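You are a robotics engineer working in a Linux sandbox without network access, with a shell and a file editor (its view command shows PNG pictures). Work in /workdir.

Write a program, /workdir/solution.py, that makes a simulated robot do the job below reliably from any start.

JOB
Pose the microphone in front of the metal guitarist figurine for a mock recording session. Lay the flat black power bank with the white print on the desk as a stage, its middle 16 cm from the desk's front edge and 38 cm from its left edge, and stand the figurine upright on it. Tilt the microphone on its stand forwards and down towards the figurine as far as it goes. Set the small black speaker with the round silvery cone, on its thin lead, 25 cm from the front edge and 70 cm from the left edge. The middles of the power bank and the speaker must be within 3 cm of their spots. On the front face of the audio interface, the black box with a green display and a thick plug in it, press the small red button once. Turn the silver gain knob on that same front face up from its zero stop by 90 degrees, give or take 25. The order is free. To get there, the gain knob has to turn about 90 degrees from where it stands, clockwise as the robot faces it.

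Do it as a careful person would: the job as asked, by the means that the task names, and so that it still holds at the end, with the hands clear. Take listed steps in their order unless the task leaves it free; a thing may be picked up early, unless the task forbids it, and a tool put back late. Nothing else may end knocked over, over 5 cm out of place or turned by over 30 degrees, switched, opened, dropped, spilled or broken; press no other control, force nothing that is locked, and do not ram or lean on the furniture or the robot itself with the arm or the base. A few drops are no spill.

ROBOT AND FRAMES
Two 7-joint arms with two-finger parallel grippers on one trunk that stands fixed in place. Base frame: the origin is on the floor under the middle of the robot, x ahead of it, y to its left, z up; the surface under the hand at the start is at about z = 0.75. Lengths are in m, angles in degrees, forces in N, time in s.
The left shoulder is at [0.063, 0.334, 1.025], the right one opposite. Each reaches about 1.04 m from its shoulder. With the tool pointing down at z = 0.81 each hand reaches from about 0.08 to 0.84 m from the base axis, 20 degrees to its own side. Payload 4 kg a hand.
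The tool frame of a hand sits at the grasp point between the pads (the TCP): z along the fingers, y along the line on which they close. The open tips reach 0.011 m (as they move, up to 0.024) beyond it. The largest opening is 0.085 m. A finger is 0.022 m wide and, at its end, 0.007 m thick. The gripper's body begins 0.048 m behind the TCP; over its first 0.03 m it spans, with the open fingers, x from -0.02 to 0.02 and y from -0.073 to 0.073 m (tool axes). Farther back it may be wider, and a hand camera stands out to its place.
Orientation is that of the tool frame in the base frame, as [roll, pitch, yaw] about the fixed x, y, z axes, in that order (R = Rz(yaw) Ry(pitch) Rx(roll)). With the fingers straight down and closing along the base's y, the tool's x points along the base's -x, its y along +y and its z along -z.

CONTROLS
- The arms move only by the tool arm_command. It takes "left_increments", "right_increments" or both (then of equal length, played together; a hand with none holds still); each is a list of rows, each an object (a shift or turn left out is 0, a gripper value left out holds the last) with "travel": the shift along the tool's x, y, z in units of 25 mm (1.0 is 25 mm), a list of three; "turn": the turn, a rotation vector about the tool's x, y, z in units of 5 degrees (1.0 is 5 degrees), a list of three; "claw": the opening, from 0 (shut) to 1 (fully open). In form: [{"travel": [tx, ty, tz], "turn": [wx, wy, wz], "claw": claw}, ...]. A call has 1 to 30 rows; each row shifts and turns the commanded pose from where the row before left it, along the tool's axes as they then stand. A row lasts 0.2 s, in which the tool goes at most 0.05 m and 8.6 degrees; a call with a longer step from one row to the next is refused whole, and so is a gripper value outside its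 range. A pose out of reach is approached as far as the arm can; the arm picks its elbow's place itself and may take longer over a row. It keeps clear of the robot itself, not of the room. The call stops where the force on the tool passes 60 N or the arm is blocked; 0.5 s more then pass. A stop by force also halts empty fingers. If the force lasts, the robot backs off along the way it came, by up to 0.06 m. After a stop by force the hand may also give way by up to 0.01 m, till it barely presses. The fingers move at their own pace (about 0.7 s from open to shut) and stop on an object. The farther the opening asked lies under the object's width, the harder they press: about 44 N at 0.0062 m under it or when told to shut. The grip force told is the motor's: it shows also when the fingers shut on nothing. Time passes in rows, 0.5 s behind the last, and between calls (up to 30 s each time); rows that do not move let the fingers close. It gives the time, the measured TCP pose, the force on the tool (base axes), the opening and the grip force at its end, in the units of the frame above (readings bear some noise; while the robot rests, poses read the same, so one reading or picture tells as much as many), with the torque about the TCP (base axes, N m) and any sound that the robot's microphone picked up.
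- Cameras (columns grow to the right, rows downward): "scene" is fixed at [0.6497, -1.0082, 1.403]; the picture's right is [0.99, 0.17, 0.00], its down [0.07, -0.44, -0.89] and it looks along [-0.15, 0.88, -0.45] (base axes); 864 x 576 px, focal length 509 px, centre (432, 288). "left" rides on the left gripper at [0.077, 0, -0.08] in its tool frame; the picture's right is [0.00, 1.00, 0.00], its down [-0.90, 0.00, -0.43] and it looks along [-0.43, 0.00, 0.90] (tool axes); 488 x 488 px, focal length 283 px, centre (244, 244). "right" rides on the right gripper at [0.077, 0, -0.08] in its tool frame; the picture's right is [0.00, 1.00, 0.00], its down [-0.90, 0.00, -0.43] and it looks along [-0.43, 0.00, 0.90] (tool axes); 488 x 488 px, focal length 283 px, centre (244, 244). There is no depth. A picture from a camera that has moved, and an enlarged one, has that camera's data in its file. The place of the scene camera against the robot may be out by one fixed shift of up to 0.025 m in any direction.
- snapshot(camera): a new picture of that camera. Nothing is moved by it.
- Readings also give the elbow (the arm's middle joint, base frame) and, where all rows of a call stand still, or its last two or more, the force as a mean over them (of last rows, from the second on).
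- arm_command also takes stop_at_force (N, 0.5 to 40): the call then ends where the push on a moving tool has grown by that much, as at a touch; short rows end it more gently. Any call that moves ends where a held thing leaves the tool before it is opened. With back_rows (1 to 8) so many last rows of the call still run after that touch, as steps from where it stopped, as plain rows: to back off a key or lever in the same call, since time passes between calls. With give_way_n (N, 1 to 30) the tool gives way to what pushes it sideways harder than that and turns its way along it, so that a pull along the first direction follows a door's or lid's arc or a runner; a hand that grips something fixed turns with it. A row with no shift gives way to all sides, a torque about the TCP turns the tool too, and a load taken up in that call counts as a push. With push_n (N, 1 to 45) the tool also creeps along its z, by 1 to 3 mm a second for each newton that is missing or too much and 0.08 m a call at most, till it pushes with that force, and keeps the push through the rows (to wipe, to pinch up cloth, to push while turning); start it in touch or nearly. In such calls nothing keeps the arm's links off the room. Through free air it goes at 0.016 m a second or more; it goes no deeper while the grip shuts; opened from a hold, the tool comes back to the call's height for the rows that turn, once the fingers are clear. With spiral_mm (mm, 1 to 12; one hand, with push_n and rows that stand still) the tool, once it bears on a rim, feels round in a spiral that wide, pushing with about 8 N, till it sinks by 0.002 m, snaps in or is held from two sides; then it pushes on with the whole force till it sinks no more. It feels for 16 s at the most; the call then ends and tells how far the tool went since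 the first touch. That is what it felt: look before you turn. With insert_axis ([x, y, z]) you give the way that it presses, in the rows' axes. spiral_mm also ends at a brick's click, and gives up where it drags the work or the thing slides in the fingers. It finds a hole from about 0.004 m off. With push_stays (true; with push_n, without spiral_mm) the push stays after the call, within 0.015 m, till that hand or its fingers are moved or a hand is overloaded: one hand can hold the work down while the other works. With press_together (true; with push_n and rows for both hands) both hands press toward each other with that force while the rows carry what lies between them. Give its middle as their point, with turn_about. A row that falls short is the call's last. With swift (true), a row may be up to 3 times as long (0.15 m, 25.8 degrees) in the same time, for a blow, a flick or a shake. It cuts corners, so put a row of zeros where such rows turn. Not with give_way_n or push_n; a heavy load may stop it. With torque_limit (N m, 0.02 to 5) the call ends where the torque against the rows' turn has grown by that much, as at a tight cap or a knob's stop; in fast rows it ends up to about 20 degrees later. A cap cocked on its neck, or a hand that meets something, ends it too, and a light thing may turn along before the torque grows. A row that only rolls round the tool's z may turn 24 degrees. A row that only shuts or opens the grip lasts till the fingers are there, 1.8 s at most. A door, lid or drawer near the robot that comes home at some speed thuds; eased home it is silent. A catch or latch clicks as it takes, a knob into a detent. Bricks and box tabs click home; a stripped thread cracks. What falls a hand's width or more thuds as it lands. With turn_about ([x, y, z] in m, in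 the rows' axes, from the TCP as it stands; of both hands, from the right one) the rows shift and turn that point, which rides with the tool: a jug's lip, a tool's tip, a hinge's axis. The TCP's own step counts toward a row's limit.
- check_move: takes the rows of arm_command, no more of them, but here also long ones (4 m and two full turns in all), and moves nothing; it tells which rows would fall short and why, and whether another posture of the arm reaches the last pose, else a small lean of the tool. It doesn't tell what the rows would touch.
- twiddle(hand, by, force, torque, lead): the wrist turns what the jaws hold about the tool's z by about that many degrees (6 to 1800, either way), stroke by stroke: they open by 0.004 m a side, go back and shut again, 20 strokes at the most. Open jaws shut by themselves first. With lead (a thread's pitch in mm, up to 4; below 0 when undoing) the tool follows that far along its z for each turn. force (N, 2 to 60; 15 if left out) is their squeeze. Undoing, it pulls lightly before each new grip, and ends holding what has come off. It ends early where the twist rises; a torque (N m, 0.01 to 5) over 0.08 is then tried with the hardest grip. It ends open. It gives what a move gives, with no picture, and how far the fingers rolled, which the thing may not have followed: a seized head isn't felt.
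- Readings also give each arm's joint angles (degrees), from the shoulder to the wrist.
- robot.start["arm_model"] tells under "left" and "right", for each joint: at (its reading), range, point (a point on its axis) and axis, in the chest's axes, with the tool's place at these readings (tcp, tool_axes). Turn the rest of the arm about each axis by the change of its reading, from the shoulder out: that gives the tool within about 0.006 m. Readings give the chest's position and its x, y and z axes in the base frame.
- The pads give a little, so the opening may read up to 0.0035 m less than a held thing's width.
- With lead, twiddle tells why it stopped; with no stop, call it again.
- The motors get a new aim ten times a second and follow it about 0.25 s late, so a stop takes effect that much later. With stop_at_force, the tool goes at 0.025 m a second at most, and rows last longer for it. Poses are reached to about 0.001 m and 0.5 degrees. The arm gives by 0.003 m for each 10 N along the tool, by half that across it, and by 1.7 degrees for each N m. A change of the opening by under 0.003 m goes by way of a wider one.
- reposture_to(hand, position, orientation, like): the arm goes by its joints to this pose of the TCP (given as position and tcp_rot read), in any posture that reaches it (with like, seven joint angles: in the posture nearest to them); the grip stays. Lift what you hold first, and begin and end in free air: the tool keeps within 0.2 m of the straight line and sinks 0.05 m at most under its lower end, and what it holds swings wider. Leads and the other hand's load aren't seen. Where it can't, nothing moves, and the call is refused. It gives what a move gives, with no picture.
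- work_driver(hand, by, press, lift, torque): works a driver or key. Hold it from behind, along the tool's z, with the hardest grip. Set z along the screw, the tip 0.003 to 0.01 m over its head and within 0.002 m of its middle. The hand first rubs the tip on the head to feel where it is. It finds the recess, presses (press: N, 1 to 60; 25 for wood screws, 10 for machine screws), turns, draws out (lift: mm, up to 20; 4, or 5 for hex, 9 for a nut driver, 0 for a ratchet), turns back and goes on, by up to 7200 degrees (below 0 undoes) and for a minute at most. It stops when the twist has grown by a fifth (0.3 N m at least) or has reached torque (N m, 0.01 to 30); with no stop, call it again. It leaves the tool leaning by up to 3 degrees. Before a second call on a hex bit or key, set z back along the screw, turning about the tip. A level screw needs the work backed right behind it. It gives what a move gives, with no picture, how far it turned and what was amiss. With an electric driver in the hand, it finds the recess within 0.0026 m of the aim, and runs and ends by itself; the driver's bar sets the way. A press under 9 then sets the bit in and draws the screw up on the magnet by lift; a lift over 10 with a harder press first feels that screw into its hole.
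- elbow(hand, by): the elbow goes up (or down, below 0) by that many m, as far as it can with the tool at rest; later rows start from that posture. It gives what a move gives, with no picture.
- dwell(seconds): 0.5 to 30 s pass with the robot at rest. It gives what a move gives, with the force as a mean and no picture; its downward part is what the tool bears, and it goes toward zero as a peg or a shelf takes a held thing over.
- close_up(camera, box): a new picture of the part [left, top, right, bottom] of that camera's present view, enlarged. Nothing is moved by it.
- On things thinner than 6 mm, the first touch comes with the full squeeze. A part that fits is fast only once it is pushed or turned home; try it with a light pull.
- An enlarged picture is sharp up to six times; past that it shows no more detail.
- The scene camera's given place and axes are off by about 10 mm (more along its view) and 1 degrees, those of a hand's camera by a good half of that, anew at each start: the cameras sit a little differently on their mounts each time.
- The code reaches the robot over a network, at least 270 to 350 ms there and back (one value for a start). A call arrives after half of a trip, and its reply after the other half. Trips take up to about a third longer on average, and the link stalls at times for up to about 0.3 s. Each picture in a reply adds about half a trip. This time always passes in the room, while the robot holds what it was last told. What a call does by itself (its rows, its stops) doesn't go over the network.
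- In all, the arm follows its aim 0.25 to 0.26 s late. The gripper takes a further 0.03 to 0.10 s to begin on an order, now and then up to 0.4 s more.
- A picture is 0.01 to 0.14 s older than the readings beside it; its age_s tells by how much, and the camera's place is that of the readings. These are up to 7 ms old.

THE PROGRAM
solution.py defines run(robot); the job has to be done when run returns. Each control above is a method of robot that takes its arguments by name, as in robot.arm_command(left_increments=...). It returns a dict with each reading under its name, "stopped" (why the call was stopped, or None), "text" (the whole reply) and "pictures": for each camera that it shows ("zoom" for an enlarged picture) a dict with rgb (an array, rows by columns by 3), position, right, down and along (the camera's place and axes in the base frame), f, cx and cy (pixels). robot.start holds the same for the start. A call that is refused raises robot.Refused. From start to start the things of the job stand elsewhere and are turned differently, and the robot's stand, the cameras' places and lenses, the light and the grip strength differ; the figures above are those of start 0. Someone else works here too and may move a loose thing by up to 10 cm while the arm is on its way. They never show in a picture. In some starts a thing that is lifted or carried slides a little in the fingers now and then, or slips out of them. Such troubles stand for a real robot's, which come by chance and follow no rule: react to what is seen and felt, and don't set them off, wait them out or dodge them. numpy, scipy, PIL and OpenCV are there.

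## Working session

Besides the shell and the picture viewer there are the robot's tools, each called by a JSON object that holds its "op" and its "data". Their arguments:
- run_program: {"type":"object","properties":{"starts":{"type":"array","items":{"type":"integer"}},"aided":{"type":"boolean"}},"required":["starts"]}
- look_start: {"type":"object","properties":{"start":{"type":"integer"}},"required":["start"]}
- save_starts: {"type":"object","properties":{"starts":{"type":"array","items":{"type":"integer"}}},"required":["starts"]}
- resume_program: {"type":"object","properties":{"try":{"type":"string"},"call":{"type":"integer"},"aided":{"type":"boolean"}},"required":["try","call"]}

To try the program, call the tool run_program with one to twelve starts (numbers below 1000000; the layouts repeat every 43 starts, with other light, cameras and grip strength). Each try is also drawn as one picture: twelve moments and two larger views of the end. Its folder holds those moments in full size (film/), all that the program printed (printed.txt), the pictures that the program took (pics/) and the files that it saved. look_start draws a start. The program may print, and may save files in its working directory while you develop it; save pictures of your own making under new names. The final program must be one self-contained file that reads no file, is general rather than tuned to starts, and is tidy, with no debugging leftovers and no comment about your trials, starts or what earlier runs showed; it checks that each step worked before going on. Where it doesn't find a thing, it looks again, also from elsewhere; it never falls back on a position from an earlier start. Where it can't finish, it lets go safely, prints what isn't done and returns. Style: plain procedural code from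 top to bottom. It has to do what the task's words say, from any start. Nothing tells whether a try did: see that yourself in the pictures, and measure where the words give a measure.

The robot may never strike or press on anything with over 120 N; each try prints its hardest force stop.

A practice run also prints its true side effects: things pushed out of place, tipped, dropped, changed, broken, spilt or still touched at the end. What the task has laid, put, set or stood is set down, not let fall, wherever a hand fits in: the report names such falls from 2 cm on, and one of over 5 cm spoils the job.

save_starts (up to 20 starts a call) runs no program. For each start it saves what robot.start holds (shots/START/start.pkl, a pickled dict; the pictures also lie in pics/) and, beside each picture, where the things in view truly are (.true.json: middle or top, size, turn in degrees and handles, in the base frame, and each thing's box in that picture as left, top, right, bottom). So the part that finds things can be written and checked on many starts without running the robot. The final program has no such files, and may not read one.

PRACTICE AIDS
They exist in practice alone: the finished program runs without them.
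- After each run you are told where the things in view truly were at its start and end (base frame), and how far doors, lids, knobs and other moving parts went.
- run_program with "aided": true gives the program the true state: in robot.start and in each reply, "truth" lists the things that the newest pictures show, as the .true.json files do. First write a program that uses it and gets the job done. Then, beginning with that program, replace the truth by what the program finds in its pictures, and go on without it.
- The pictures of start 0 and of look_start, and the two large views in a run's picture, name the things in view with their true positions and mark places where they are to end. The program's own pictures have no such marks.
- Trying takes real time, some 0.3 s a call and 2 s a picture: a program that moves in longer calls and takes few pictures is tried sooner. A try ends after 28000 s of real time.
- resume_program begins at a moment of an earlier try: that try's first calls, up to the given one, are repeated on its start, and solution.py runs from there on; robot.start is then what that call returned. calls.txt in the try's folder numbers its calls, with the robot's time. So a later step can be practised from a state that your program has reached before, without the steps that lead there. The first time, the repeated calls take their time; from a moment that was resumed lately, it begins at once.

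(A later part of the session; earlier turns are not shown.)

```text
truly, at the end (base frame, m): power bank middle [0.421, 0.19, 0.76], turned 180.0 degrees; desk front strip top [0.405, -0.3, 0.75], turned -90.0 degrees; guitarist figurine middle [0.427, 0.197, 0.859], turned 66.0 degrees; microphone middle [0.758, 0.18, 1.103], turned to 25.0 degrees (shut -25.0, open 25.0); phantom power button middle [0.899, -0.124, 0.774], slid to -0.0 (shut 0.0, open 0.003); gain knob middle [0.891, -0.103, 0.774], turned to 87.3 degrees (shut 0.0, open 270.0); small speaker middle [0.509, -0.13, 0.758], turned 145.0 degrees
truly, parts that move: microphone turns from -25 (shut) to 25 (open) degrees: -20 at the start, -20 to 25 on the way, 25 at the end; phantom power button slides from 0 (shut) to 3 (open) mm: -0 at the start, -0 to 1.7 on the way, -0 at the end; gain knob turns from 0 (shut) to 270 (open) degrees: 0 at the start, 0 to 87.3 on the way, 87.3 at the end; mute button slides from 0 (shut) to 3 (open) mm: -0 at the start, -0 to -0 on the way, -0 at the end; head thumb screw turns from 0 (shut) to 180 (open) degrees: 0 at the start, 0 to 0 on the way, 0 at the end; left control key slides from 0 (shut) to 4 (open) mm: -0 at the start, -0 to -0 on the way, -0 at the end; system key slides from 0 (shut) to 4 (open) mm: -0 at the start, -0 to -0 on the way, -0 at the end; left shift key slides from 0 (shut) to 4 (open) mm: -0 at the start, -0 to -0 on the way, -0 at the end
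86 0.1653 1.0985] [ 0.7  1.2 19.8] F [2.5, 0.9, 22.3] w 0.0855 q [-108  -68  -74   92  -78   42  -78] p[0.421, 0.19, 0.76] 180.0 0 g[0.427, 0.197, 0.859] 66.0 0 mi 21.9 ph -0.0 ga 87.3 s[0.509, -0.13, 0.758] 145.0 0  
221.5 l [0.7077 0.1651 1.0924] [ 0.9  1.4 17.8] F [2.5, 1.0, 22.0] w 0.0855 q [-108  -69  -75   93  -79   42  -78] p[0.421, 0.19, 0.76] 180.0 0 g[0.427, 0.197, 0.859] 66.0 0 mi 24.8 ph -0.0 ga 87.3 s[0.509, -0.13, 0.758] 145.0 0  
222.6 l [0.708  0.1654 1.0916] [ 2.2  2.  21.2] F [3.3, 1.0, 24.3] w 0.0855 q [-107  -69  -75   94  -81   40  -76] p[0.421, 0.19, 0.76] 180.0 0 g[0.427, 0.197, 0.859] 66.0 0 mi 25.0 ph -0.0 ga 87.3 s[0.509, -0.13, 0.758] 145.0 0  
223.6 l [0.7085 0.1656 1.0913] [ 3.6  2.5 25.1] F [6.2, 1.1, 28.6] w 0.0855 q [-107  -69  -75   94  -81   39  -76] p[0.421, 0.19, 0.76] 180.0 0 g[0.427, 0.197, 0.859] 66.0 0 mi 25.0 ph -0.0 ga 87.3 s[0.509, -0.13, 0.758] 145.0 0  
224.9 l [0.709  0.1657 1.0909] [ 4.8  2.8 28.9] F [9.4, 0.8, 33.4] w 0.0855 q [-107  -70  -76   95  -82   38  -75] p[0.421, 0.19, 0.76] 180.0 0 g[0.427, 0.197, 0.859] 66.0 0 mi 25.0 ph -0.0 ga 87.3 s[0.509, -0.13, 0.758] 145.0 0  
227.5 l [0.6475 0.1447 1.1552] [ 0.4 -0.2  1.1] F [0.1, -0.3, 0.1] w 0.0847 q [-102  -62  -66   88  -66   56  -84] p[0.421, 0.19, 0.76] 180.0 0 g[0.427, 0.197, 0.859] 66.0 0 mi 25.0 ph -0.0 ga 87.3 s[0.509, -0.13, 0.758] 145.0 0  
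232.7 l [0.5221 0.329  1.2522] [ 2.1 -1.   2.2] F [-0.3, -0.6, -0.6] w 0.0847 q [-46  -9 -22  96 -42  58  55] p[0.421, 0.19, 0.76] 180.0 0 g[0.427, 0.197, 0.859] 66.0 0 mi 25.0 ph -0.0 ga 87.3 s[0.509, -0.13, 0.758] 145.0 0  
236.4 l [0.361  0.0896 1.1519] [ 1.  -0.4  1.9] F [0.3, -0.6, -1.0] w 0.0847 q [-60 -36 -60  94 -31  79  -3] p[0.421, 0.19, 0.76] 180.0 0 g[0.427, 0.197, 0.859] 66.0 0 mi 25.0 ph -0.0 ga 87.3 s[0.509, -0.13, 0.758] 145.0 0  
239.2 l [0.3608 0.3504 1.1718] [0.8 0.4 1.8] F [0.1, 0.8, -0.3] w 0.0847 q [-50 -22 -22 103 -20  75  29] p[0.421, 0.19, 0.76] 180.0 0 g[0.427, 0.197, 0.859] 66.0 0 mi 25.0 ph -0.0 ga 87.3 s[0.509, -0.13, 0.758] 145.0 0  
243.2 r [ 0.3611 -0.0945  1.1493] [ 1.1 -4.5 -0.7] F [0.2, -0.2, -0.7] w 0.0846 q [  7  -3 -43  95  18  72 -54] p[0.421, 0.19, 0.76] 180.0 0 g[0.427, 0.197, 0.859] 66.0 0 mi 25.0 ph -0.0 ga 87.3 s[0.509, -0.13, 0.758] 145.0 0  
247.2 r [ 0.3604 -0.4237  1.1717] [ 0.4 -3.7  1.7] F [0.6, -0.1, 0.2] w 0.0846 q [  2 -19  19 103  -1  71  18] p[0.421, 0.19, 0.76] 180.0 0 g[0.427, 0.197, 0.859] 66.0 0 mi 25.0 ph -0.0 ga 87.3 s[0.509, -0.13, 0.758] 145.0 0

start 7: the program ran to its end; ended at 241 s after 138 calls; force stops 0; side effects: none; picture: runs/008_start7/film.png
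truly, at the start (base frame, m): power bank middle [0.413, 0.176, 0.76], turned -90.0 degrees; desk front strip top [0.355, -0.25, 0.75], turned -90.0 degrees; guitarist figurine middle [0.366, -0.09, 0.839], turned -112.0 degrees; microphone middle [0.756, 0.245, 1.135], turned to -20.0 degrees (shut -25.0, open 25.0); gain knob middle [0.841, -0.053, 0.774], turned to 0.0 degrees (shut 0.0, open 270.0); small speaker middle [0.573, -0.274, 0.758], turned -73.0 degrees
truly, at the end (base frame, m): power bank middle [0.369, 0.239, 0.76], turned 180.0 degrees; desk front strip top [0.355, -0.25, 0.75], turned -90.0 degrees; guitarist figurine middle [0.374, 0.246, 0.859], turned 66.0 degrees; microphone middle [0.708, 0.23, 1.103], turned to 25.0 degrees (shut -25.0, open 25.0); phantom power button middle [0.848, -0.074, 0.774], slid to -0.0 (shut 0.0, open 0.003); gain knob middle [0.84, -0.053, 0.774], turned to 88.6 degrees (shut 0.0, open 270.0); small speaker middle [0.46, -0.08, 0.758], turned -73.0 degrees; white test notes sheet middle [0.596, 0.296, 0.802], its own corners [[0.49, 0.368, 0.806], [0.565, 0.174, 0.778], [0.703, 0.226, 0.785], [0.627, 0.416, 0.836]], 100% lying open; white wiring sheet middle [0.62, 0.338, 0.814], its own corners [[0.513, 0.408, 0.82], [0.59, 0.218, 0.78], [0.728, 0.27, 0.798], [0.649, 0.459, 0.846]], 100% lying open; stubby screwdriver middle [0.55, -0.46, 0.766], turned 20.0 degrees
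truly, parts that move: microphone turns from -25 (shut) to 25 (open) degrees: -20 at the start, -20 to 25 on the way, 25 at the end; gain knob turns from 0 (shut) to 270 (open) degrees: 0 at the start, 0 to 88.7 on the way, 88.6 at the end; head thumb screw turns from 0 (shut) to 180 (open) degrees: 0 at the start, 0 to 0 on the way, 0 at the end; mute button slides from 0 (shut) to 3 (open) mm: -0 at the start, -0 to -0 on the way, -0 at the end; microphone pole slides from 0 (shut) to 60 (open) mm: -0 at the start, -0 to -0 on the way, -0 at the end; left control key slides from 0 (shut) to 4 (open) mm: -0 at the start, -0 to -0 on the way, -0 at the end; system key slides from 0 (shut) to 4 (open) mm: -0 at the start, -0 to -0 on the way, -0 at the end; left shift key slides from 0 (shut) to 4 (open) mm: -0 at the start, -0 to -0 on the way, -0 at the end
l [0.6593 0.213  1.0987] [ 0.2 -1.5 16. ] F [1.8, -0.7, 20.9] w 0.0855 q [-104  -62  -75  104  -82   39  -64] p[0.369, 0.239, 0.76] 180.0 0 g[0.374, 0.246, 0.859] 66.0 0 mi 22.0 ph -0.0 ga 88.6 s[0.46, -0.08, 0.758] -73.0 0  
216.6 l [0.6587 0.2127 1.0958] [ 0.8 -1.4 17.1] F [2.9, -1.1, 22.5] w 0.0855 q [-103  -62  -75  105  -83   37  -63] p[0.369, 0.239, 0.76] 180.0 0 g[0.374, 0.246, 0.859] 66.0 0 mi 23.3 ph -0.0 ga 88.6 s[0.46, -0.08, 0.758] -73.0 0  
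217.7 l [0.6579 0.2125 1.0922] [ 1.1 -1.2 17.6] F [0.9, 0.3, 23.3] w 0.0855 q [-103  -63  -75  106  -85   36  -62] p[0.369, 0.239, 0.76] 180.0 0 g[0.374, 0.246, 0.859] 66.0 0 mi 25.0 ph -0.0 ga 88.6 s[0.46, -0.08, 0.758] -73.0 0  
218.7 l [0.6583 0.2128 1.0918] [ 2.5 -0.6 21.4] F [6.5, -0.4, 28.5] w 0.0855 q [-103  -63  -76  107  -87   35  -60] p[0.369, 0.239, 0.76] 180.0 0 g[0.374, 0.246, 0.859] 66.0 0 mi 25.0 ph -0.0 ga 88.6 s[0.46, -0.08, 0.758] -73.0 0  
219.8 l [0.6589 0.2129 1.0915] [ 4.  -0.2 25.3] F [9.3, 0.3, 34.5] w 0.0855 q [-102  -63  -76  107  -89   34  -59] p[0.369, 0.239, 0.76] 180.0 0 g[0.374, 0.246, 0.859] 66.0 0 mi 25.0 ph -0.0 ga 88.6 s[0.46, -0.08, 0.758] -73.0 0  
222.4 l [0.5957 0.1926 1.1545] [-1.4 -2.3  0.4] F [0.3, 0.1, 0.2] w 0.0846 q [-95 -57 -63 101 -65  51 -74] p[0.369, 0.239, 0.76] 180.0 0 g[0.374, 0.246, 0.859] 66.0 0 mi 25.0 ph -0.0 ga 88.6 s[0.46, -0.08, 0.758] -73.0 0  
226.8 l [0.5207 0.3291 1.2504] [ 0.7 -0.9  0.4] F [-0.2, 0.1, -0.4] w 0.0846 q [-45  -8 -21  96 -42  59  56] p[0.369, 0.239, 0.76] 180.0 0 g[0.374, 0.246, 0.859] 66.0 0 mi 25.0 ph -0.0 ga 88.6 s[0.46, -0.08, 0.758] -73.0 0  
229.8 l [0.3591 0.0909 1.1509] [-0.9  0.9  0.9] F [0.2, 0.9, 0.5] w 0.0846 q [-60 -37 -60  94 -31  79  -2] p[0.369, 0.239, 0.76] 180.0 0 g[0.374, 0.246, 0.859] 66.0 0 mi 25.0 ph -0.0 ga 88.6 s[0.46, -0.08, 0.758] -73.0 0  
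232.6 l [0.3605 0.3494 1.1689] [ 0.5 -0.6 -1.1] F [0.5, -0.3, 0.3] w 0.0846 q [-50 -22 -22 104 -21  75  30] p[0.369, 0.239, 0.76] 180.0 0 g[0.374, 0.246, 0.859] 66.0 0 mi 25.0 ph -0.0 ga 88.6 s[0.46, -0.08, 0.758] -73.0 0  
236.6 r [ 0.3595 -0.0912  1.1493] [-0.5 -1.2 -0.7] F [0.0, 0.0, 0.4] w 0.0849 q [ 35  -3 -18  96  20  72 -57] p[0.369, 0.239, 0.76] 180.0 0 g[0.374, 0.246, 0.859] 66.0 0 mi 25.0 ph -0.0 ga 88.6 s[0.46, -0.08, 0.758] -73.0 0  
240.5 r [ 0.3614 -0.4203  1.1692] [ 1.4 -0.3 -0.8] F [-0.3, 0.1, 0.3] w 0.0849 q [ 30 -24  32 104  12  71   1] p[0.369, 0.239, 0.76] 180.0 0 g[0.374, 0.246, 0.859] 66.0 0 mi 25.0 ph -0.0 ga 88.6 s[0.46, -0.08, 0.758] -73.0 0

start 8: the program ran to its end; ended at 232 s after 124 calls; force stops 0; side effects: none; picture: runs/008_start8/film.png
truly, at the start (base frame, m): power bank middle [0.45, 0.19, 0.76], turned -90.0 degrees; desk front strip top [0.405, -0.25, 0.75], turned -90.0 degrees; guitarist figurine middle [0.425, -0.065, 0.839], turned -66.0 degrees; microphone middle [0.806, 0.245, 1.135], turned to -20.0 degrees (shut -25.0, open 25.0); gain knob middle [0.891, -0.053, 0.774], turned to 0.0 degrees (shut 0.0, open 270.0); small speaker middle [0.716, -0.069, 0.758], turned 90.0 degrees
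truly, at the end (base frame, m): power bank middle [0.42, 0.239, 0.76], turned -180.0 degrees; desk front strip top [0.405, -0.25, 0.75], turned -90.0 degrees; guitarist figurine middle [0.425, 0.248, 0.859], turned 65.0 degrees; microphone middle [0.758, 0.23, 1.103], turned to 25.0 degrees (shut -25.0, open 25.0); phantom power button middle [0.897, -0.074, 0.774], slid to -0.0 (shut 0.0, open 0.003); gain knob middle [0.89, -0.053, 0.774], turned to 90.8 degrees (shut 0.0, open 270.0); small speaker middle [0.508, -0.078, 0.759], turned 90.0 degrees
truly, parts that move: microphone turns from -25 (shut) to 25 (open) degrees: -20 at the start, -20 to 25 on the way, 25 at the end; gain knob turns from 0 (shut) to 270 (open) degrees: 0 at the start, 0 to 90.9 on the way, 90.8 at the end; mute button slides from 0 (shut) to 3 (open) mm: -0 at the start, -0 to -0 on the way, -0 at the end; head thumb screw turns from 0 (shut) to 180 (open) degrees: 0 at the start, 0 to 0 on the way, 0 at the end; left control key slides from 0 (shut) to 4 (open) mm: -0 at the start, -0 to -0 on the way, -0 at the end; system key slides from 0 (shut) to 4 (open) mm: -0 at the start, -0 to -0 on the way, -0 at the end; left shift key slides from 0 (shut) to 4 (open) mm: -0 at the start, -0 to -0 on the way, -0 at the end; caps lock key slides from 0 (shut) to 4 (open) mm: -0 at the start, -0 to -0 on the way, -0 at the end
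4.1, 0.8, 29.6] w 0.0855 q [  65   34   59  101   48   11 -177] p[0.42, 0.239, 0.76] -180.0 0 g[0.425, 0.248, 0.859] 65.0 0 mi 25.0 ph -0.0 ga 90.8 s[0.508, -0.078, 0.759] 90.0 2  
207.5 l [0.7113 0.2162 1.0899] [ 6.4  3.1 23.7] F [8.2, 2.0, 35.5] w 0.0855 q [  67   35   63  102   46    9 -176] p[0.42, 0.239, 0.76] -180.0 0 g[0.425, 0.248, 0.859] 65.0 0 mi 25.0 ph -0.0 ga 90.8 s[0.508, -0.078, 0.759] 90.0 2  
210.4 l [0.6468 0.1966 1.1535] [-0.3  1.7 -0.6] F [-1.4, -0.4, 0.4] w 0.0852 q [  70   18   52   96   39   33 -159] p[0.42, 0.239, 0.76] -180.0 0 g[0.425, 0.248, 0.859] 65.0 0 mi 25.0 ph -0.0 ga 90.8 s[0.508, -0.078, 0.759] 90.0 2  
215.3 l [0.5359 0.3121 1.2374] [ 15.9 -17.9 -12.6] F [0.3, 2.2, -0.3] w 0.0852 q [ 91 -38  50 104  55  54 -42] p[0.42, 0.239, 0.76] -180.0 0 g[0.425, 0.248, 0.859] 65.0 0 mi 25.0 ph -0.0 ga 90.8 s[0.508, -0.078, 0.759] 90.0 2 stopped in row 15 (left hand): the arm was blocked (upper arm on something outside); the commanded pose is now the measured one ['the left upper arm leant on something, up to 101 N', 'hardest press of base, trunk or arm so far: 100 N', 'stops so far: 1']
219.2 l [0.3612 0.0894 1.1501] [ 1.2 -0.6  0.1] F [-0.2, -0.8, 0.7] w 0.0852 q [ 98  -5  40  96  25  75 -62] p[0.42, 0.239, 0.76] -180.0 0 g[0.425, 0.248, 0.859] 65.0 0 mi 25.0 ph -0.0 ga 90.8 s[0.508, -0.078, 0.759] 90.0 2  ['hardest press of base, trunk or arm so far: 100 N', 'stops so far: 1']
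223.6 l [0.3598 0.3443 1.169 ] [-0.2 -5.7 -1. ] F [0.0, 0.2, 0.8] w 0.0852 q [ 85 -37  34 106  40  90 -47] p[0.42, 0.239, 0.76] -180.0 0 g[0.425, 0.248, 0.859] 65.0 0 mi 25.0 ph -0.0 ga 90.8 s[0.508, -0.078, 0.759] 90.0 2 stopped in row 7 (left hand): the arm was blocked (upper arm on something outside); the commanded pose is now the measured one ['the left upper arm leant on something, up to 62 N', 'hardest press of base, trunk or arm so far: 100 N', 'stops so far: 2']
227.6 r [ 0.3614 -0.0906  1.1477] [ 1.4 -0.6 -2.3] F [0.4, 0.4, -0.2] w 0.0852 q [ 22  -2 -30  95  20  73 -56] p[0.42, 0.239, 0.76] -180.0 0 g[0.425, 0.248, 0.859] 65.0 0 mi 25.0 ph -0.0 ga 90.8 s[0.508, -0.078, 0.759] 90.0 2  ['hardest press of base, trunk or arm so far: 100 N', 'stops so far: 2']
231.7 r [ 0.3597 -0.4193  1.1705] [-0.3  0.7  0.5] F [0.1, 0.8, -0.5] w 0.0852 q [ 16 -21  25 103   5  71  10] p[0.42, 0.239, 0.76] -180.0 0 g[0.425, 0.248, 0.859] 65.0 0 mi 25.0 ph -0.0 ga 90.8 s[0.508, -0.078, 0.759] 90.0 2  ['hardest press of base, trunk or arm so far: 100 N', 'stops so far: 2']

start 9: the program ran to its end; ended at 221 s after 125 calls; force stops 0; side effects: none; picture: runs/008_start9/film.png
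truly, at the start (base frame, m): power bank middle [0.47, 0.161, 0.76], turned -90.0 degrees; desk front strip top [0.455, -0.25, 0.75], turned -90.0 degrees; guitarist figurine middle [0.478, -0.099, 0.839], turned 89.0 degrees; microphone middle [0.856, 0.245, 1.135], turned to -20.0 degrees (shut -25.0, open 25.0); gain knob middle [0.941, -0.052, 0.774], turned to 0.0 degrees (shut 0.0, open 270.0); small speaker middle [0.612, -0.25, 0.758], turned 69.0 degrees
truly, at the end (base frame, m): power bank middle [0.47, 0.239, 0.76], turned -180.0 degrees; desk front strip top [0.455, -0.25, 0.75], turned -90.0 degrees; guitarist figurine middle [0.478, 0.246, 0.859], turned 65.0 degrees; microphone middle [0.808, 0.23, 1.103], turned to 25.0 degrees (shut -25.0, open 25.0); phantom power button middle [0.948, -0.074, 0.774], slid to -0.0 (shut 0.0, open 0.003); gain knob middle [0.94, -0.053, 0.774], turned to 86.4 degrees (shut 0.0, open 270.0); small speaker middle [0.557, -0.079, 0.758], turned 69.0 degrees
truly, parts that move: microphone turns from -25 (shut) to 25 (open) degrees: -20 at the start, -20 to 25 on the way, 25 at the end; gain knob turns from 0 (shut) to 270 (open) degrees: 0 at the start, 0 to 86.4 on the way, 86.4 at the end; mute button slides from 0 (shut) to 3 (open) mm: -0 at the start, -0 to -0 on the way, -0 at the end; head thumb screw turns from 0 (shut) to 180 (open) degrees: 0 at the start, 0 to 0 on the way, 0 at the end; left control key slides from 0 (shut) to 4 (open) mm: -0 at the start, -0 to -0 on the way, -0 at the end; system key slides from 0 (shut) to 4 (open) mm: -0 at the start, -0 to -0 on the way, -0 at the end; left shift key slides from 0 (shut) to 4 (open) mm: -0 at the start, -0 to -0 on the way, -0 at the end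; left alt key slides from 0 (shut) to 4 (open) mm: -0 at the start, -0 to -0 on the way, -0 at the end
1   ] [-0.8  1.2 21.3] F [1.5, -0.6, 23.3] w 0.0856 q [-116  -60  -87   89  -76   32  -73] p[0.47, 0.239, 0.76] -180.0 0 g[0.478, 0.246, 0.859] 65.0 0 mi 21.7 ph -0.0 ga 86.4 s[0.557, -0.079, 0.758] 69.0 0  
195.9 l [0.7563 0.2153 1.0929] [-0.5  1.6 18.3] F [1.8, -0.7, 21.8] w 0.0856 q [-116  -60  -88   90  -77   30  -71] p[0.47, 0.239, 0.76] -180.0 0 g[0.478, 0.246, 0.859] 65.0 0 mi 25.0 ph -0.0 ga 86.4 s[0.557, -0.079, 0.758] 69.0 0  
197.0 l [0.7568 0.2154 1.0924] [ 1.  2. 22.] F [5.2, 0.4, 24.5] w 0.0856 q [-116  -60  -88   90  -78   29  -71] p[0.47, 0.239, 0.76] -180.0 0 g[0.478, 0.246, 0.859] 65.0 0 mi 25.0 ph -0.0 ga 86.4 s[0.557, -0.079, 0.758] 69.0 0  
198.1 l [0.7571 0.2154 1.092 ] [ 2.2  2.3 25.8] F [9.5, 0.6, 29.5] w 0.0856 q [-116  -60  -89   91  -79   28  -69] p[0.47, 0.239, 0.76] -180.0 0 g[0.478, 0.246, 0.859] 65.0 0 mi 25.0 ph -0.0 ga 86.4 s[0.557, -0.079, 0.758] 69.0 0  
199.2 l [0.7576 0.2154 1.0917] [ 3.4  2.5 29.7] F [11.9, 0.4, 33.4] w 0.0856 q [-116  -60  -89   91  -80   27  -68] p[0.47, 0.239, 0.76] -180.0 0 g[0.478, 0.246, 0.859] 65.0 0 mi 25.0 ph -0.0 ga 86.4 s[0.557, -0.079, 0.758] 69.0 0  
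201.9 l [0.6949 0.1947 1.1543] [-2.2 -0.2  0.2] F [-0.7, -0.5, -0.2] w 0.0852 q [-109  -55  -77   86  -62   47  -82] p[0.47, 0.239, 0.76] -180.0 0 g[0.478, 0.246, 0.859] 65.0 0 mi 25.0 ph -0.0 ga 86.4 s[0.557, -0.079, 0.758] 69.0 0  
206.5 l [0.5189 0.3308 1.2492] [-1.1  0.8 -0.8] F [-0.8, -0.9, 0.0] w 0.0852 q [-56 -10 -29  97 -45  60  59] p[0.47, 0.239, 0.76] -180.0 0 g[0.478, 0.246, 0.859] 65.0 0 mi 25.0 ph -0.0 ga 86.4 s[0.557, -0.079, 0.758] 69.0 0  
209.5 l [0.3586 0.091  1.1495] [-1.4  1.  -0.5] F [0.0, 0.3, 0.7] w 0.0852 q [-60 -38 -59  94 -32  80  -1] p[0.47, 0.239, 0.76] -180.0 0 g[0.478, 0.246, 0.859] 65.0 0 mi 25.0 ph -0.0 ga 86.4 s[0.557, -0.079, 0.758] 69.0 0  
212.3 l [0.3591 0.3502 1.1696] [-0.9  0.2 -0.4] F [0.9, -0.3, 0.5] w 0.0852 q [-50 -23 -22 104 -21  75  30] p[0.47, 0.239, 0.76] -180.0 0 g[0.478, 0.246, 0.859] 65.0 0 mi 25.0 ph -0.0 ga 86.4 s[0.557, -0.079, 0.758] 69.0 0  
216.3 r [ 0.3604 -0.0914  1.1478] [ 0.4 -1.4 -2.2] F [0.3, -1.0, 0.1] w 0.0849 q [ 22  -3 -30  95  19  72 -56] p[0.47, 0.239, 0.76] -180.0 0 g[0.478, 0.246, 0.859] 65.0 0 mi 25.0 ph -0.0 ga 86.4 s[0.557, -0.079, 0.758] 69.0 0  
220.2 r [ 0.3601 -0.4208  1.1674] [ 0.1 -0.8 -2.6] F [1.0, 0.4, -0.1] w 0.0849 q [ 16 -21  26 104   5  70  10] p[0.47, 0.239, 0.76] -180.0 0 g[0.478, 0.246, 0.859] 65.0 0 mi 25.0 ph -0.0 ga 86.4 s[0.557, -0.079, 0.758] 69.0 0

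start 11: the program ran to its end; ended at 215 s after 123 calls; force stops 0; side effects: none; picture: runs/008_start11/film.png
truly, at the start (base frame, m): power bank middle [0.381, 0.024, 0.76], turned -90.0 degrees; desk front strip top [0.355, -0.3, 0.75], turned -90.0 degrees; guitarist figurine middle [0.366, -0.099, 0.839], turned 2.0 degrees; microphone middle [0.756, 0.195, 1.135], turned to -20.0 degrees (shut -25.0, open 25.0); phantom power button middle [0.849, -0.124, 0.774], slid to -0.0 (shut 0.0, open 0.003); gain knob middle [0.841, -0.103, 0.774], turned to 0.0 degrees (shut 0.0, open 270.0); small speaker middle [0.519, -0.159, 0.758], turned -173.0 degrees
truly, at the end (base frame, m): power bank middle [0.369, 0.189, 0.76], turned -180.0 degrees; desk front strip top [0.355, -0.3, 0.75], turned -90.0 degrees; guitarist figurine middle [0.374, 0.198, 0.859], turned 65.0 degrees; microphone middle [0.708, 0.18, 1.103], turned to 25.0 degrees (shut -25.0, open 25.0); phantom power button middle [0.85, -0.127, 0.774], slid to -0.0 (shut 0.0, open 0.003); gain knob middle [0.842, -0.106, 0.774], turned to 89.0 degrees (shut 0.0, open 270.0); small speaker middle [0.458, -0.127, 0.758], turned -173.0 degrees; white test notes sheet middle [0.596, 0.246, 0.802], its own corners [[0.49, 0.318, 0.806], [0.565, 0.124, 0.778], [0.703, 0.176, 0.785], [0.627, 0.366, 0.836]], 100% lying open; white wiring sheet middle [0.62, 0.288, 0.814], its own corners [[0.513, 0.358, 0.82], [0.59, 0.168, 0.78], [0.728, 0.22, 0.798], [0.649, 0.409, 0.846]], 100% lying open; head thumb screw middle [0.772, 0.178, 1.03], turned to 0.0 degrees (shut 0.0, open 180.0); mute button middle [0.546, 0.115, 0.781], slid to -0.0 (shut 0.0, open 0.003); microphone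 lead middle [0.764, 0.242, 0.968]
truly, parts that move: microphone turns from -25 (shut) to 25 (open) degrees: -20 at the start, -20 to 25 on the way, 25 at the end; phantom power button slides from 0 (shut) to 3 (open) mm: -0 at the start, -0 to 2 on the way, -0 at the end; gain knob turns from 0 (shut) to 270 (open) degrees: 0 at the start, 0 to 89 on the way, 89 at the end; head thumb screw turns from 0 (shut) to 180 (open) degrees: 0 at the start, 0 to 0 on the way, 0 at the end; mute button slides from 0 (shut) to 3 (open) mm: -0 at the start, -0 to -0 on the way, -0 at the end; left control key slides from 0 (shut) to 4 (open) mm: -0 at the start, -0 to -0 on the way, -0 at the end; system key slides from 0 (shut) to 4 (open) mm: -0 at the start, -0 to -0 on the way, -0 at the end; left shift key slides from 0 (shut) to 4 (open) mm: -0 at the start, -0 to -0 on the way, -0 at the end
198, 0.859] 65.0 0 mi 25.0 ph -0.0 ga 89.0 s[0.458, -0.127, 0.758] -173.0 0  
192.4 l [0.6617 0.1646 1.0898] [ 4.9  0.9 15.2] F [4.7, 1.9, 27.8] w 0.0857 q [  78   33   64  103   44   18 -177] p[0.369, 0.189, 0.76] -180.0 0 g[0.374, 0.198, 0.859] 65.0 0 mi 25.0 ph -0.0 ga 89.0 s[0.458, -0.127, 0.758] -173.0 0  
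193.5 l [0.6622 0.1648 1.0895] [ 6.4  1.4 19.1] F [6.6, 2.2, 34.8] w 0.0857 q [  79   35   66  104   43   16 -176] p[0.369, 0.189, 0.76] -180.0 0 g[0.374, 0.198, 0.859] 65.0 0 mi 25.0 ph -0.0 ga 89.0 s[0.458, -0.127, 0.758] -173.0 0  
196.2 l [0.5984 0.144  1.1515] [ 1.3 -0.9 -2.6] F [0.5, -0.1, 0.7] w 0.085 q [  89   21   65   98   36   38 -162] p[0.369, 0.189, 0.76] -180.0 0 g[0.374, 0.198, 0.859] 65.0 0 mi 25.0 ph -0.0 ga 89.0 s[0.458, -0.127, 0.758] -173.0 0  
200.6 l [0.5534 0.2503 1.2088] [ 33.4 -79.7 -41.2] F [-0.9, -0.3, -0.4] w 0.085 q [ 101  -30   54  114   78   52 -106] p[0.369, 0.189, 0.76] -180.0 0 g[0.374, 0.198, 0.859] 65.0 0 mi 25.0 ph -0.0 ga 89.0 s[0.458, -0.127, 0.758] -173.0 0 stopped in row 11 (left hand): the arm was blocked (upper arm on something outside); the commanded pose is now the measured one ['the left upper arm leant on something, up to 29 N', 'stops so far: 1']
204.2 l [0.3596 0.0883 1.1489] [-0.4 -1.7 -1.1] F [0.5, -1.0, 0.5] w 0.085 q [126 -10  62  97  32  78 -69] p[0.369, 0.189, 0.76] -180.0 0 g[0.374, 0.198, 0.859] 65.0 0 mi 25.0 ph -0.0 ga 89.0 s[0.458, -0.127, 0.758] -173.0 0  ['stops so far: 1']
206.8 l [0.3576 0.2497 1.1617] [  -2.4 -100.3   -8.3] F [-0.5, 0.4, -0.3] w 0.085 q [111 -35  37 106  45  95 -71] p[0.369, 0.189, 0.76] -180.0 0 g[0.374, 0.198, 0.859] 65.0 0 mi 25.0 ph -0.0 ga 89.0 s[0.458, -0.127, 0.758] -173.0 0 stopped in row 6 (left hand): the arm was blocked (upper arm on something outside); the commanded pose is now the measured one ['the left upper arm leant on something, up to 41 N', 'stops so far: 2']
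210.1 r [ 0.3613 -0.0926  1.1539] [ 1.3 -2.6  3.9] F [0.2, 0.5, 1.3] w 0.0849 q [-32  -9 -73  93   8  70 -43] p[0.369, 0.189, 0.76] -180.0 0 g[0.374, 0.198, 0.859] 65.0 0 mi 25.0 ph -0.0 ga 89.0 s[0.458, -0.127, 0.758] -173.0 0  ['the left upper arm leant on something, up to 14 N', 'stops so far: 2']
214.3 r [ 0.3635 -0.4198  1.1721] [3.5 0.2 2.1] F [0.3, -0.8, 0.5] w 0.0849 q [-18 -17   7 102  -9  72  26] p[0.369, 0.189, 0.76] -180.0 0 g[0.374, 0.198, 0.859] 65.0 0 mi 25.0 ph -0.0 ga 89.0 s[0.458, -0.127, 0.758] -173.0 0  ['the left upper arm leant on something, up to 20 N', 'stops so far: 2']

start 15: the program ran to its end; ended at 216 s after 125 calls; force stops 0; side effects: none; picture: runs/008_start15/film.png
truly, at the start (base frame, m): power bank middle [0.4, 0.04, 0.76], turned -90.0 degrees; desk front strip top [0.405, -0.3, 0.75], turned -90.0 degrees; guitarist figurine middle [0.369, -0.142, 0.839], turned 59.0 degrees; microphone middle [0.806, 0.195, 1.135], turned to -20.0 degrees (shut -25.0, open 25.0); phantom power button middle [0.899, -0.124, 0.774], slid to -0.0 (shut 0.0, open 0.003); gain knob middle [0.891, -0.103, 0.774], turned to 0.0 degrees (shut 0.0, open 270.0); small speaker middle [0.515, -0.178, 0.758], turned 44.0 degrees
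truly, at the end (base frame, m): power bank middle [0.42, 0.19, 0.76], turned 180.0 degrees; desk front strip top [0.405, -0.3, 0.75], turned -90.0 degrees; guitarist figurine middle [0.426, 0.198, 0.859], turned 65.0 degrees; microphone middle [0.758, 0.18, 1.103], turned to 25.0 degrees (shut -25.0, open 25.0); phantom power button middle [0.899, -0.126, 0.774], slid to -0.0 (shut 0.0, open 0.003); gain knob middle [0.891, -0.105, 0.774], turned to 87.1 degrees (shut 0.0, open 270.0); small speaker middle [0.512, -0.13, 0.758], turned 44.0 degrees
truly, parts that move: microphone turns from -25 (shut) to 25 (open) degrees: -20 at the start, -20 to 25 on the way, 25 at the end; phantom power button slides from 0 (shut) to 3 (open) mm: -0 at the start, -0 to 1.9 on the way, -0 at the end; gain knob turns from 0 (shut) to 270 (open) degrees: 0 at the start, 0 to 87.2 on the way, 87.1 at the end; mute button slides from 0 (shut) to 3 (open) mm: -0 at the start, -0 to -0 on the way, -0 at the end; head thumb screw turns from 0 (shut) to 180 (open) degrees: 0 at the start, 0 to 0 on the way, 0 at the end; left control key slides from 0 (shut) to 4 (open) mm: -0 at the start, -0 to -0 on the way, -0 at the end; system key slides from 0 (shut) to 4 (open) mm: -0 at the start, -0 to -0 on the way, -0 at the end; left shift key slides from 0 (shut) to 4 (open) mm: -0 at the start, -0 to -0 on the way, -0 at the end
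, 0.198, 0.859] 65.0 0 mi 25.0 ph -0.0 ga 87.1 s[0.512, -0.13, 0.758] 44.0 0  
193.0 l [0.71   0.1658 1.0903] [ 5.1  2.7 24.1] F [6.0, 1.9, 31.2] w 0.0857 q [  69   37   58   97   44   17 -177] p[0.42, 0.19, 0.76] 180.0 0 g[0.426, 0.198, 0.859] 65.0 0 mi 25.0 ph -0.0 ga 87.1 s[0.512, -0.13, 0.758] 44.0 0  
194.1 l [0.7108 0.1658 1.0902] [ 6.6  2.9 28.2] F [8.0, 3.1, 36.3] w 0.0857 q [  70   38   61   97   42   15 -176] p[0.42, 0.19, 0.76] 180.0 0 g[0.426, 0.198, 0.859] 65.0 0 mi 25.0 ph -0.0 ga 87.1 s[0.512, -0.13, 0.758] 44.0 0  
197.6 l [0.6468 0.1448 1.1577] [-0.3 -0.1  3.6] F [0.5, -0.2, 0.3] w 0.0855 q [  74   23   53   91   33   38 -157] p[0.42, 0.19, 0.76] 180.0 0 g[0.426, 0.198, 0.859] 65.0 0 mi 25.0 ph -0.0 ga 87.1 s[0.512, -0.13, 0.758] 44.0 0  
201.4 l [0.5544 0.2787 1.2237] [ 34.4 -51.3 -26.3] F [0.4, -0.3, 0.0] w 0.0855 q [ 90 -31  53 110  62  44 -72] p[0.42, 0.19, 0.76] 180.0 0 g[0.426, 0.198, 0.859] 65.0 0 mi 25.0 ph -0.0 ga 87.1 s[0.512, -0.13, 0.758] 44.0 0 stopped in row 13 (left hand): the arm was blocked (upper arm on something outside); the commanded pose is now the measured one ['the left upper arm leant on something, up to 28 N', 'stops so far: 1']
205.0 l [0.3608 0.0893 1.1525] [ 0.8 -0.7  2.5] F [0.1, 1.4, 1.3] w 0.0855 q [104  -6  45  96  26  76 -63] p[0.42, 0.19, 0.76] 180.0 0 g[0.426, 0.198, 0.859] 65.0 0 mi 25.0 ph -0.0 ga 87.1 s[0.512, -0.13, 0.758] 44.0 0  ['the left upper arm leant on something, up to 14 N', 'stops so far: 1']
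207.5 l [0.3624 0.2685 1.1639] [  2.4 -81.5  -6.1] F [0.6, -0.5, -0.9] w 0.0855 q [ 97 -32  36 105  40  88 -60] p[0.42, 0.19, 0.76] 180.0 0 g[0.426, 0.198, 0.859] 65.0 0 mi 25.0 ph -0.0 ga 87.1 s[0.512, -0.13, 0.758] 44.0 0 stopped in row 7 (left hand): the arm was blocked (upper arm on something outside); the commanded pose is now the measured one ['the left upper arm leant on something, up to 48 N', 'stops so far: 2']
211.4 r [ 0.3637 -0.0916  1.1524] [ 3.7 -1.6  2.4] F [0.4, 0.5, 0.5] w 0.0854 q [  1  -2 -50  94  19  73 -54] p[0.42, 0.19, 0.76] 180.0 0 g[0.426, 0.198, 0.859] 65.0 0 mi 25.0 ph -0.0 ga 87.1 s[0.512, -0.13, 0.758] 44.0 0  ['the left upper arm leant on something, up to 15 N', 'stops so far: 2']
215.2 r [ 0.3623 -0.4213  1.1713] [ 2.3 -1.3  1.3] F [0.0, -0.2, 0.6] w 0.0854 q [ -3 -18  16 103  -3  71  19] p[0.42, 0.19, 0.76] 180.0 0 g[0.426, 0.198, 0.859] 65.0 0 mi 25.0 ph -0.0 ga 87.1 s[0.512, -0.13, 0.758] 44.0 0  ['the left upper arm leant on something, up to 20 N', 'stops so far: 2']

start 18: the program ran to its end; ended at 220 s after 125 calls; force stops 0; side effects: none; picture: runs/008_start18/film.png
truly, at the start (base frame, m): power bank middle [0.42, 0.07, 0.76], turned -90.0 degrees; desk front strip top [0.455, -0.35, 0.75], turned -90.0 degrees; guitarist figurine middle [0.447, -0.178, 0.839], turned -76.0 degrees; microphone middle [0.856, 0.145, 1.135], turned to -20.0 degrees (shut -25.0, open 25.0); phantom power button middle [0.949, -0.174, 0.774], slid to -0.0 (shut 0.0, open 0.003); gain knob middle [0.941, -0.153, 0.774], turned to 0.0 degrees (shut 0.0, open 270.0); small speaker middle [0.735, -0.18, 0.758], turned 30.0 degrees
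truly, at the end (base frame, m): power bank middle [0.47, 0.139, 0.76], turned -180.0 degrees; desk front strip top [0.455, -0.35, 0.75], turned -90.0 degrees; guitarist figurine middle [0.474, 0.149, 0.859], turned 66.0 degrees; microphone middle [0.808, 0.13, 1.103], turned to 25.0 degrees (shut -25.0, open 25.0); phantom power button middle [0.948, -0.173, 0.774], slid to -0.0 (shut 0.0, open 0.003); gain knob middle [0.94, -0.152, 0.774], turned to 88.1 degrees (shut 0.0, open 270.0); small speaker middle [0.559, -0.177, 0.758], turned 30.0 degrees
truly, parts that move: microphone turns from -25 (shut) to 25 (open) degrees: -20 at the start, -20 to 25 on the way, 25 at the end; phantom power button slides from 0 (shut) to 3 (open) mm: -0 at the start, -0 to 1.7 on the way, -0 at the end; gain knob turns from 0 (shut) to 270 (open) degrees: 0 at the start, 0 to 88.1 on the way, 88.1 at the end; mute button slides from 0 (shut) to 3 (open) mm: -0 at the start, -0 to -0 on the way, -0 at the end; left control key slides from 0 (shut) to 4 (open) mm: -0 at the start, -0 to -0 on the way, -0 at the end; left shift key slides from 0 (shut) to 4 (open) mm: -0 at the start, -0 to -0 on the way, -0 at the end; volume knob turns from 0 (shut) to 270 (open) degrees: 0 at the start, 0 to 0 on the way, 0 at the end; caps lock key slides from 0 (shut) to 4 (open) mm: -0 at the start, -0 to -0 on the way, -0 at the end
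 
197.4 l [0.7582 0.116  1.0913] [ 3.3  2.9 25.1] F [6.3, 1.7, 29.5] w 0.0858 q [  59   40   44   83   43   26 -175] p[0.47, 0.139, 0.76] -180.0 0 g[0.474, 0.149, 0.859] 66.0 0 mi 25.0 ph -0.0 ga 88.1 s[0.559, -0.177, 0.758] 30.0 0  
198.4 l [0.7589 0.1159 1.0909] [ 4.7  3.  28.9] F [7.1, 3.2, 32.7] w 0.0858 q [  60   41   46   83   44   25 -177] p[0.47, 0.139, 0.76] -180.0 0 g[0.474, 0.149, 0.859] 66.0 0 mi 25.0 ph -0.0 ga 88.1 s[0.559, -0.177, 0.758] 30.0 0  
201.2 l [0.696  0.096  1.1537] [-1.1  1.1 -0.4] F [-0.3, 0.1, -0.2] w 0.0852 q [  62   30   41   77   31   43 -157] p[0.47, 0.139, 0.76] -180.0 0 g[0.474, 0.149, 0.859] 66.0 0 mi 25.0 ph -0.0 ga 88.1 s[0.559, -0.177, 0.758] 30.0 0  
205.3 l [0.5609 0.2783 1.2258] [ 40.9 -51.7 -24.2] F [0.4, -0.3, 0.4] w 0.0852 q [ 80 -23  54 107  43  35 -50] p[0.47, 0.139, 0.76] -180.0 0 g[0.474, 0.149, 0.859] 66.0 0 mi 25.0 ph -0.0 ga 88.1 s[0.559, -0.177, 0.758] 30.0 0 stopped in row 13 (left hand): the arm was blocked (upper arm on something outside); the commanded pose is now the measured one ['the left upper arm leant on something, up to 27 N', 'stops so far: 1']
208.5 l [0.3606 0.0899 1.1515] [ 0.6 -0.1  1.5] F [0.4, 0.0, -0.2] w 0.0852 q [ 84  -4  27  96  23  74 -61] p[0.47, 0.139, 0.76] -180.0 0 g[0.474, 0.149, 0.859] 66.0 0 mi 25.0 ph -0.0 ga 88.1 s[0.559, -0.177, 0.758] 30.0 0  ['the left upper arm leant on something, up to 9 N', 'stops so far: 1']
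211.7 l [0.3593 0.2503 1.1566] [ -0.7 -99.7 -13.4] F [-0.6, 1.1, -0.3] w 0.0852 q [ 74 -22  28 106  30  78 -48] p[0.47, 0.139, 0.76] -180.0 0 g[0.474, 0.149, 0.859] 66.0 0 mi 25.0 ph -0.0 ga 88.1 s[0.559, -0.177, 0.758] 30.0 0 stopped in row 6 (left hand): the arm was blocked (upper arm on something outside); the commanded pose is now the measured one ['the left upper arm leant on something, up to 100 N', 'hardest press of base, trunk or arm so far: 95 N', 'stops so far: 2']
215.7 r [ 0.3615 -0.0897  1.1484] [ 1.5  0.3 -1.6] F [0.8, 0.3, 0.0] w 0.0852 q [-23  -5 -70  94  15  70 -50] p[0.47, 0.139, 0.76] -180.0 0 g[0.474, 0.149, 0.859] 66.0 0 mi 25.0 ph -0.0 ga 88.1 s[0.559, -0.177, 0.758] 30.0 0  ['hardest press of base, trunk or arm so far: 95 N', 'stops so far: 2']
218.9 r [ 0.3578 -0.4221  1.1679] [-2.2 -2.1 -2.1] F [-0.1, -0.3, 0.3] w 0.0852 q [-14 -18  10 104  -8  71  25] p[0.47, 0.139, 0.76] -180.0 0 g[0.474, 0.149, 0.859] 66.0 0 mi 25.0 ph -0.0 ga 88.1 s[0.559, -0.177, 0.758] 30.0 0  ['hardest press of base, trunk or arm so far: 95 N', 'stops so far: 2']
```

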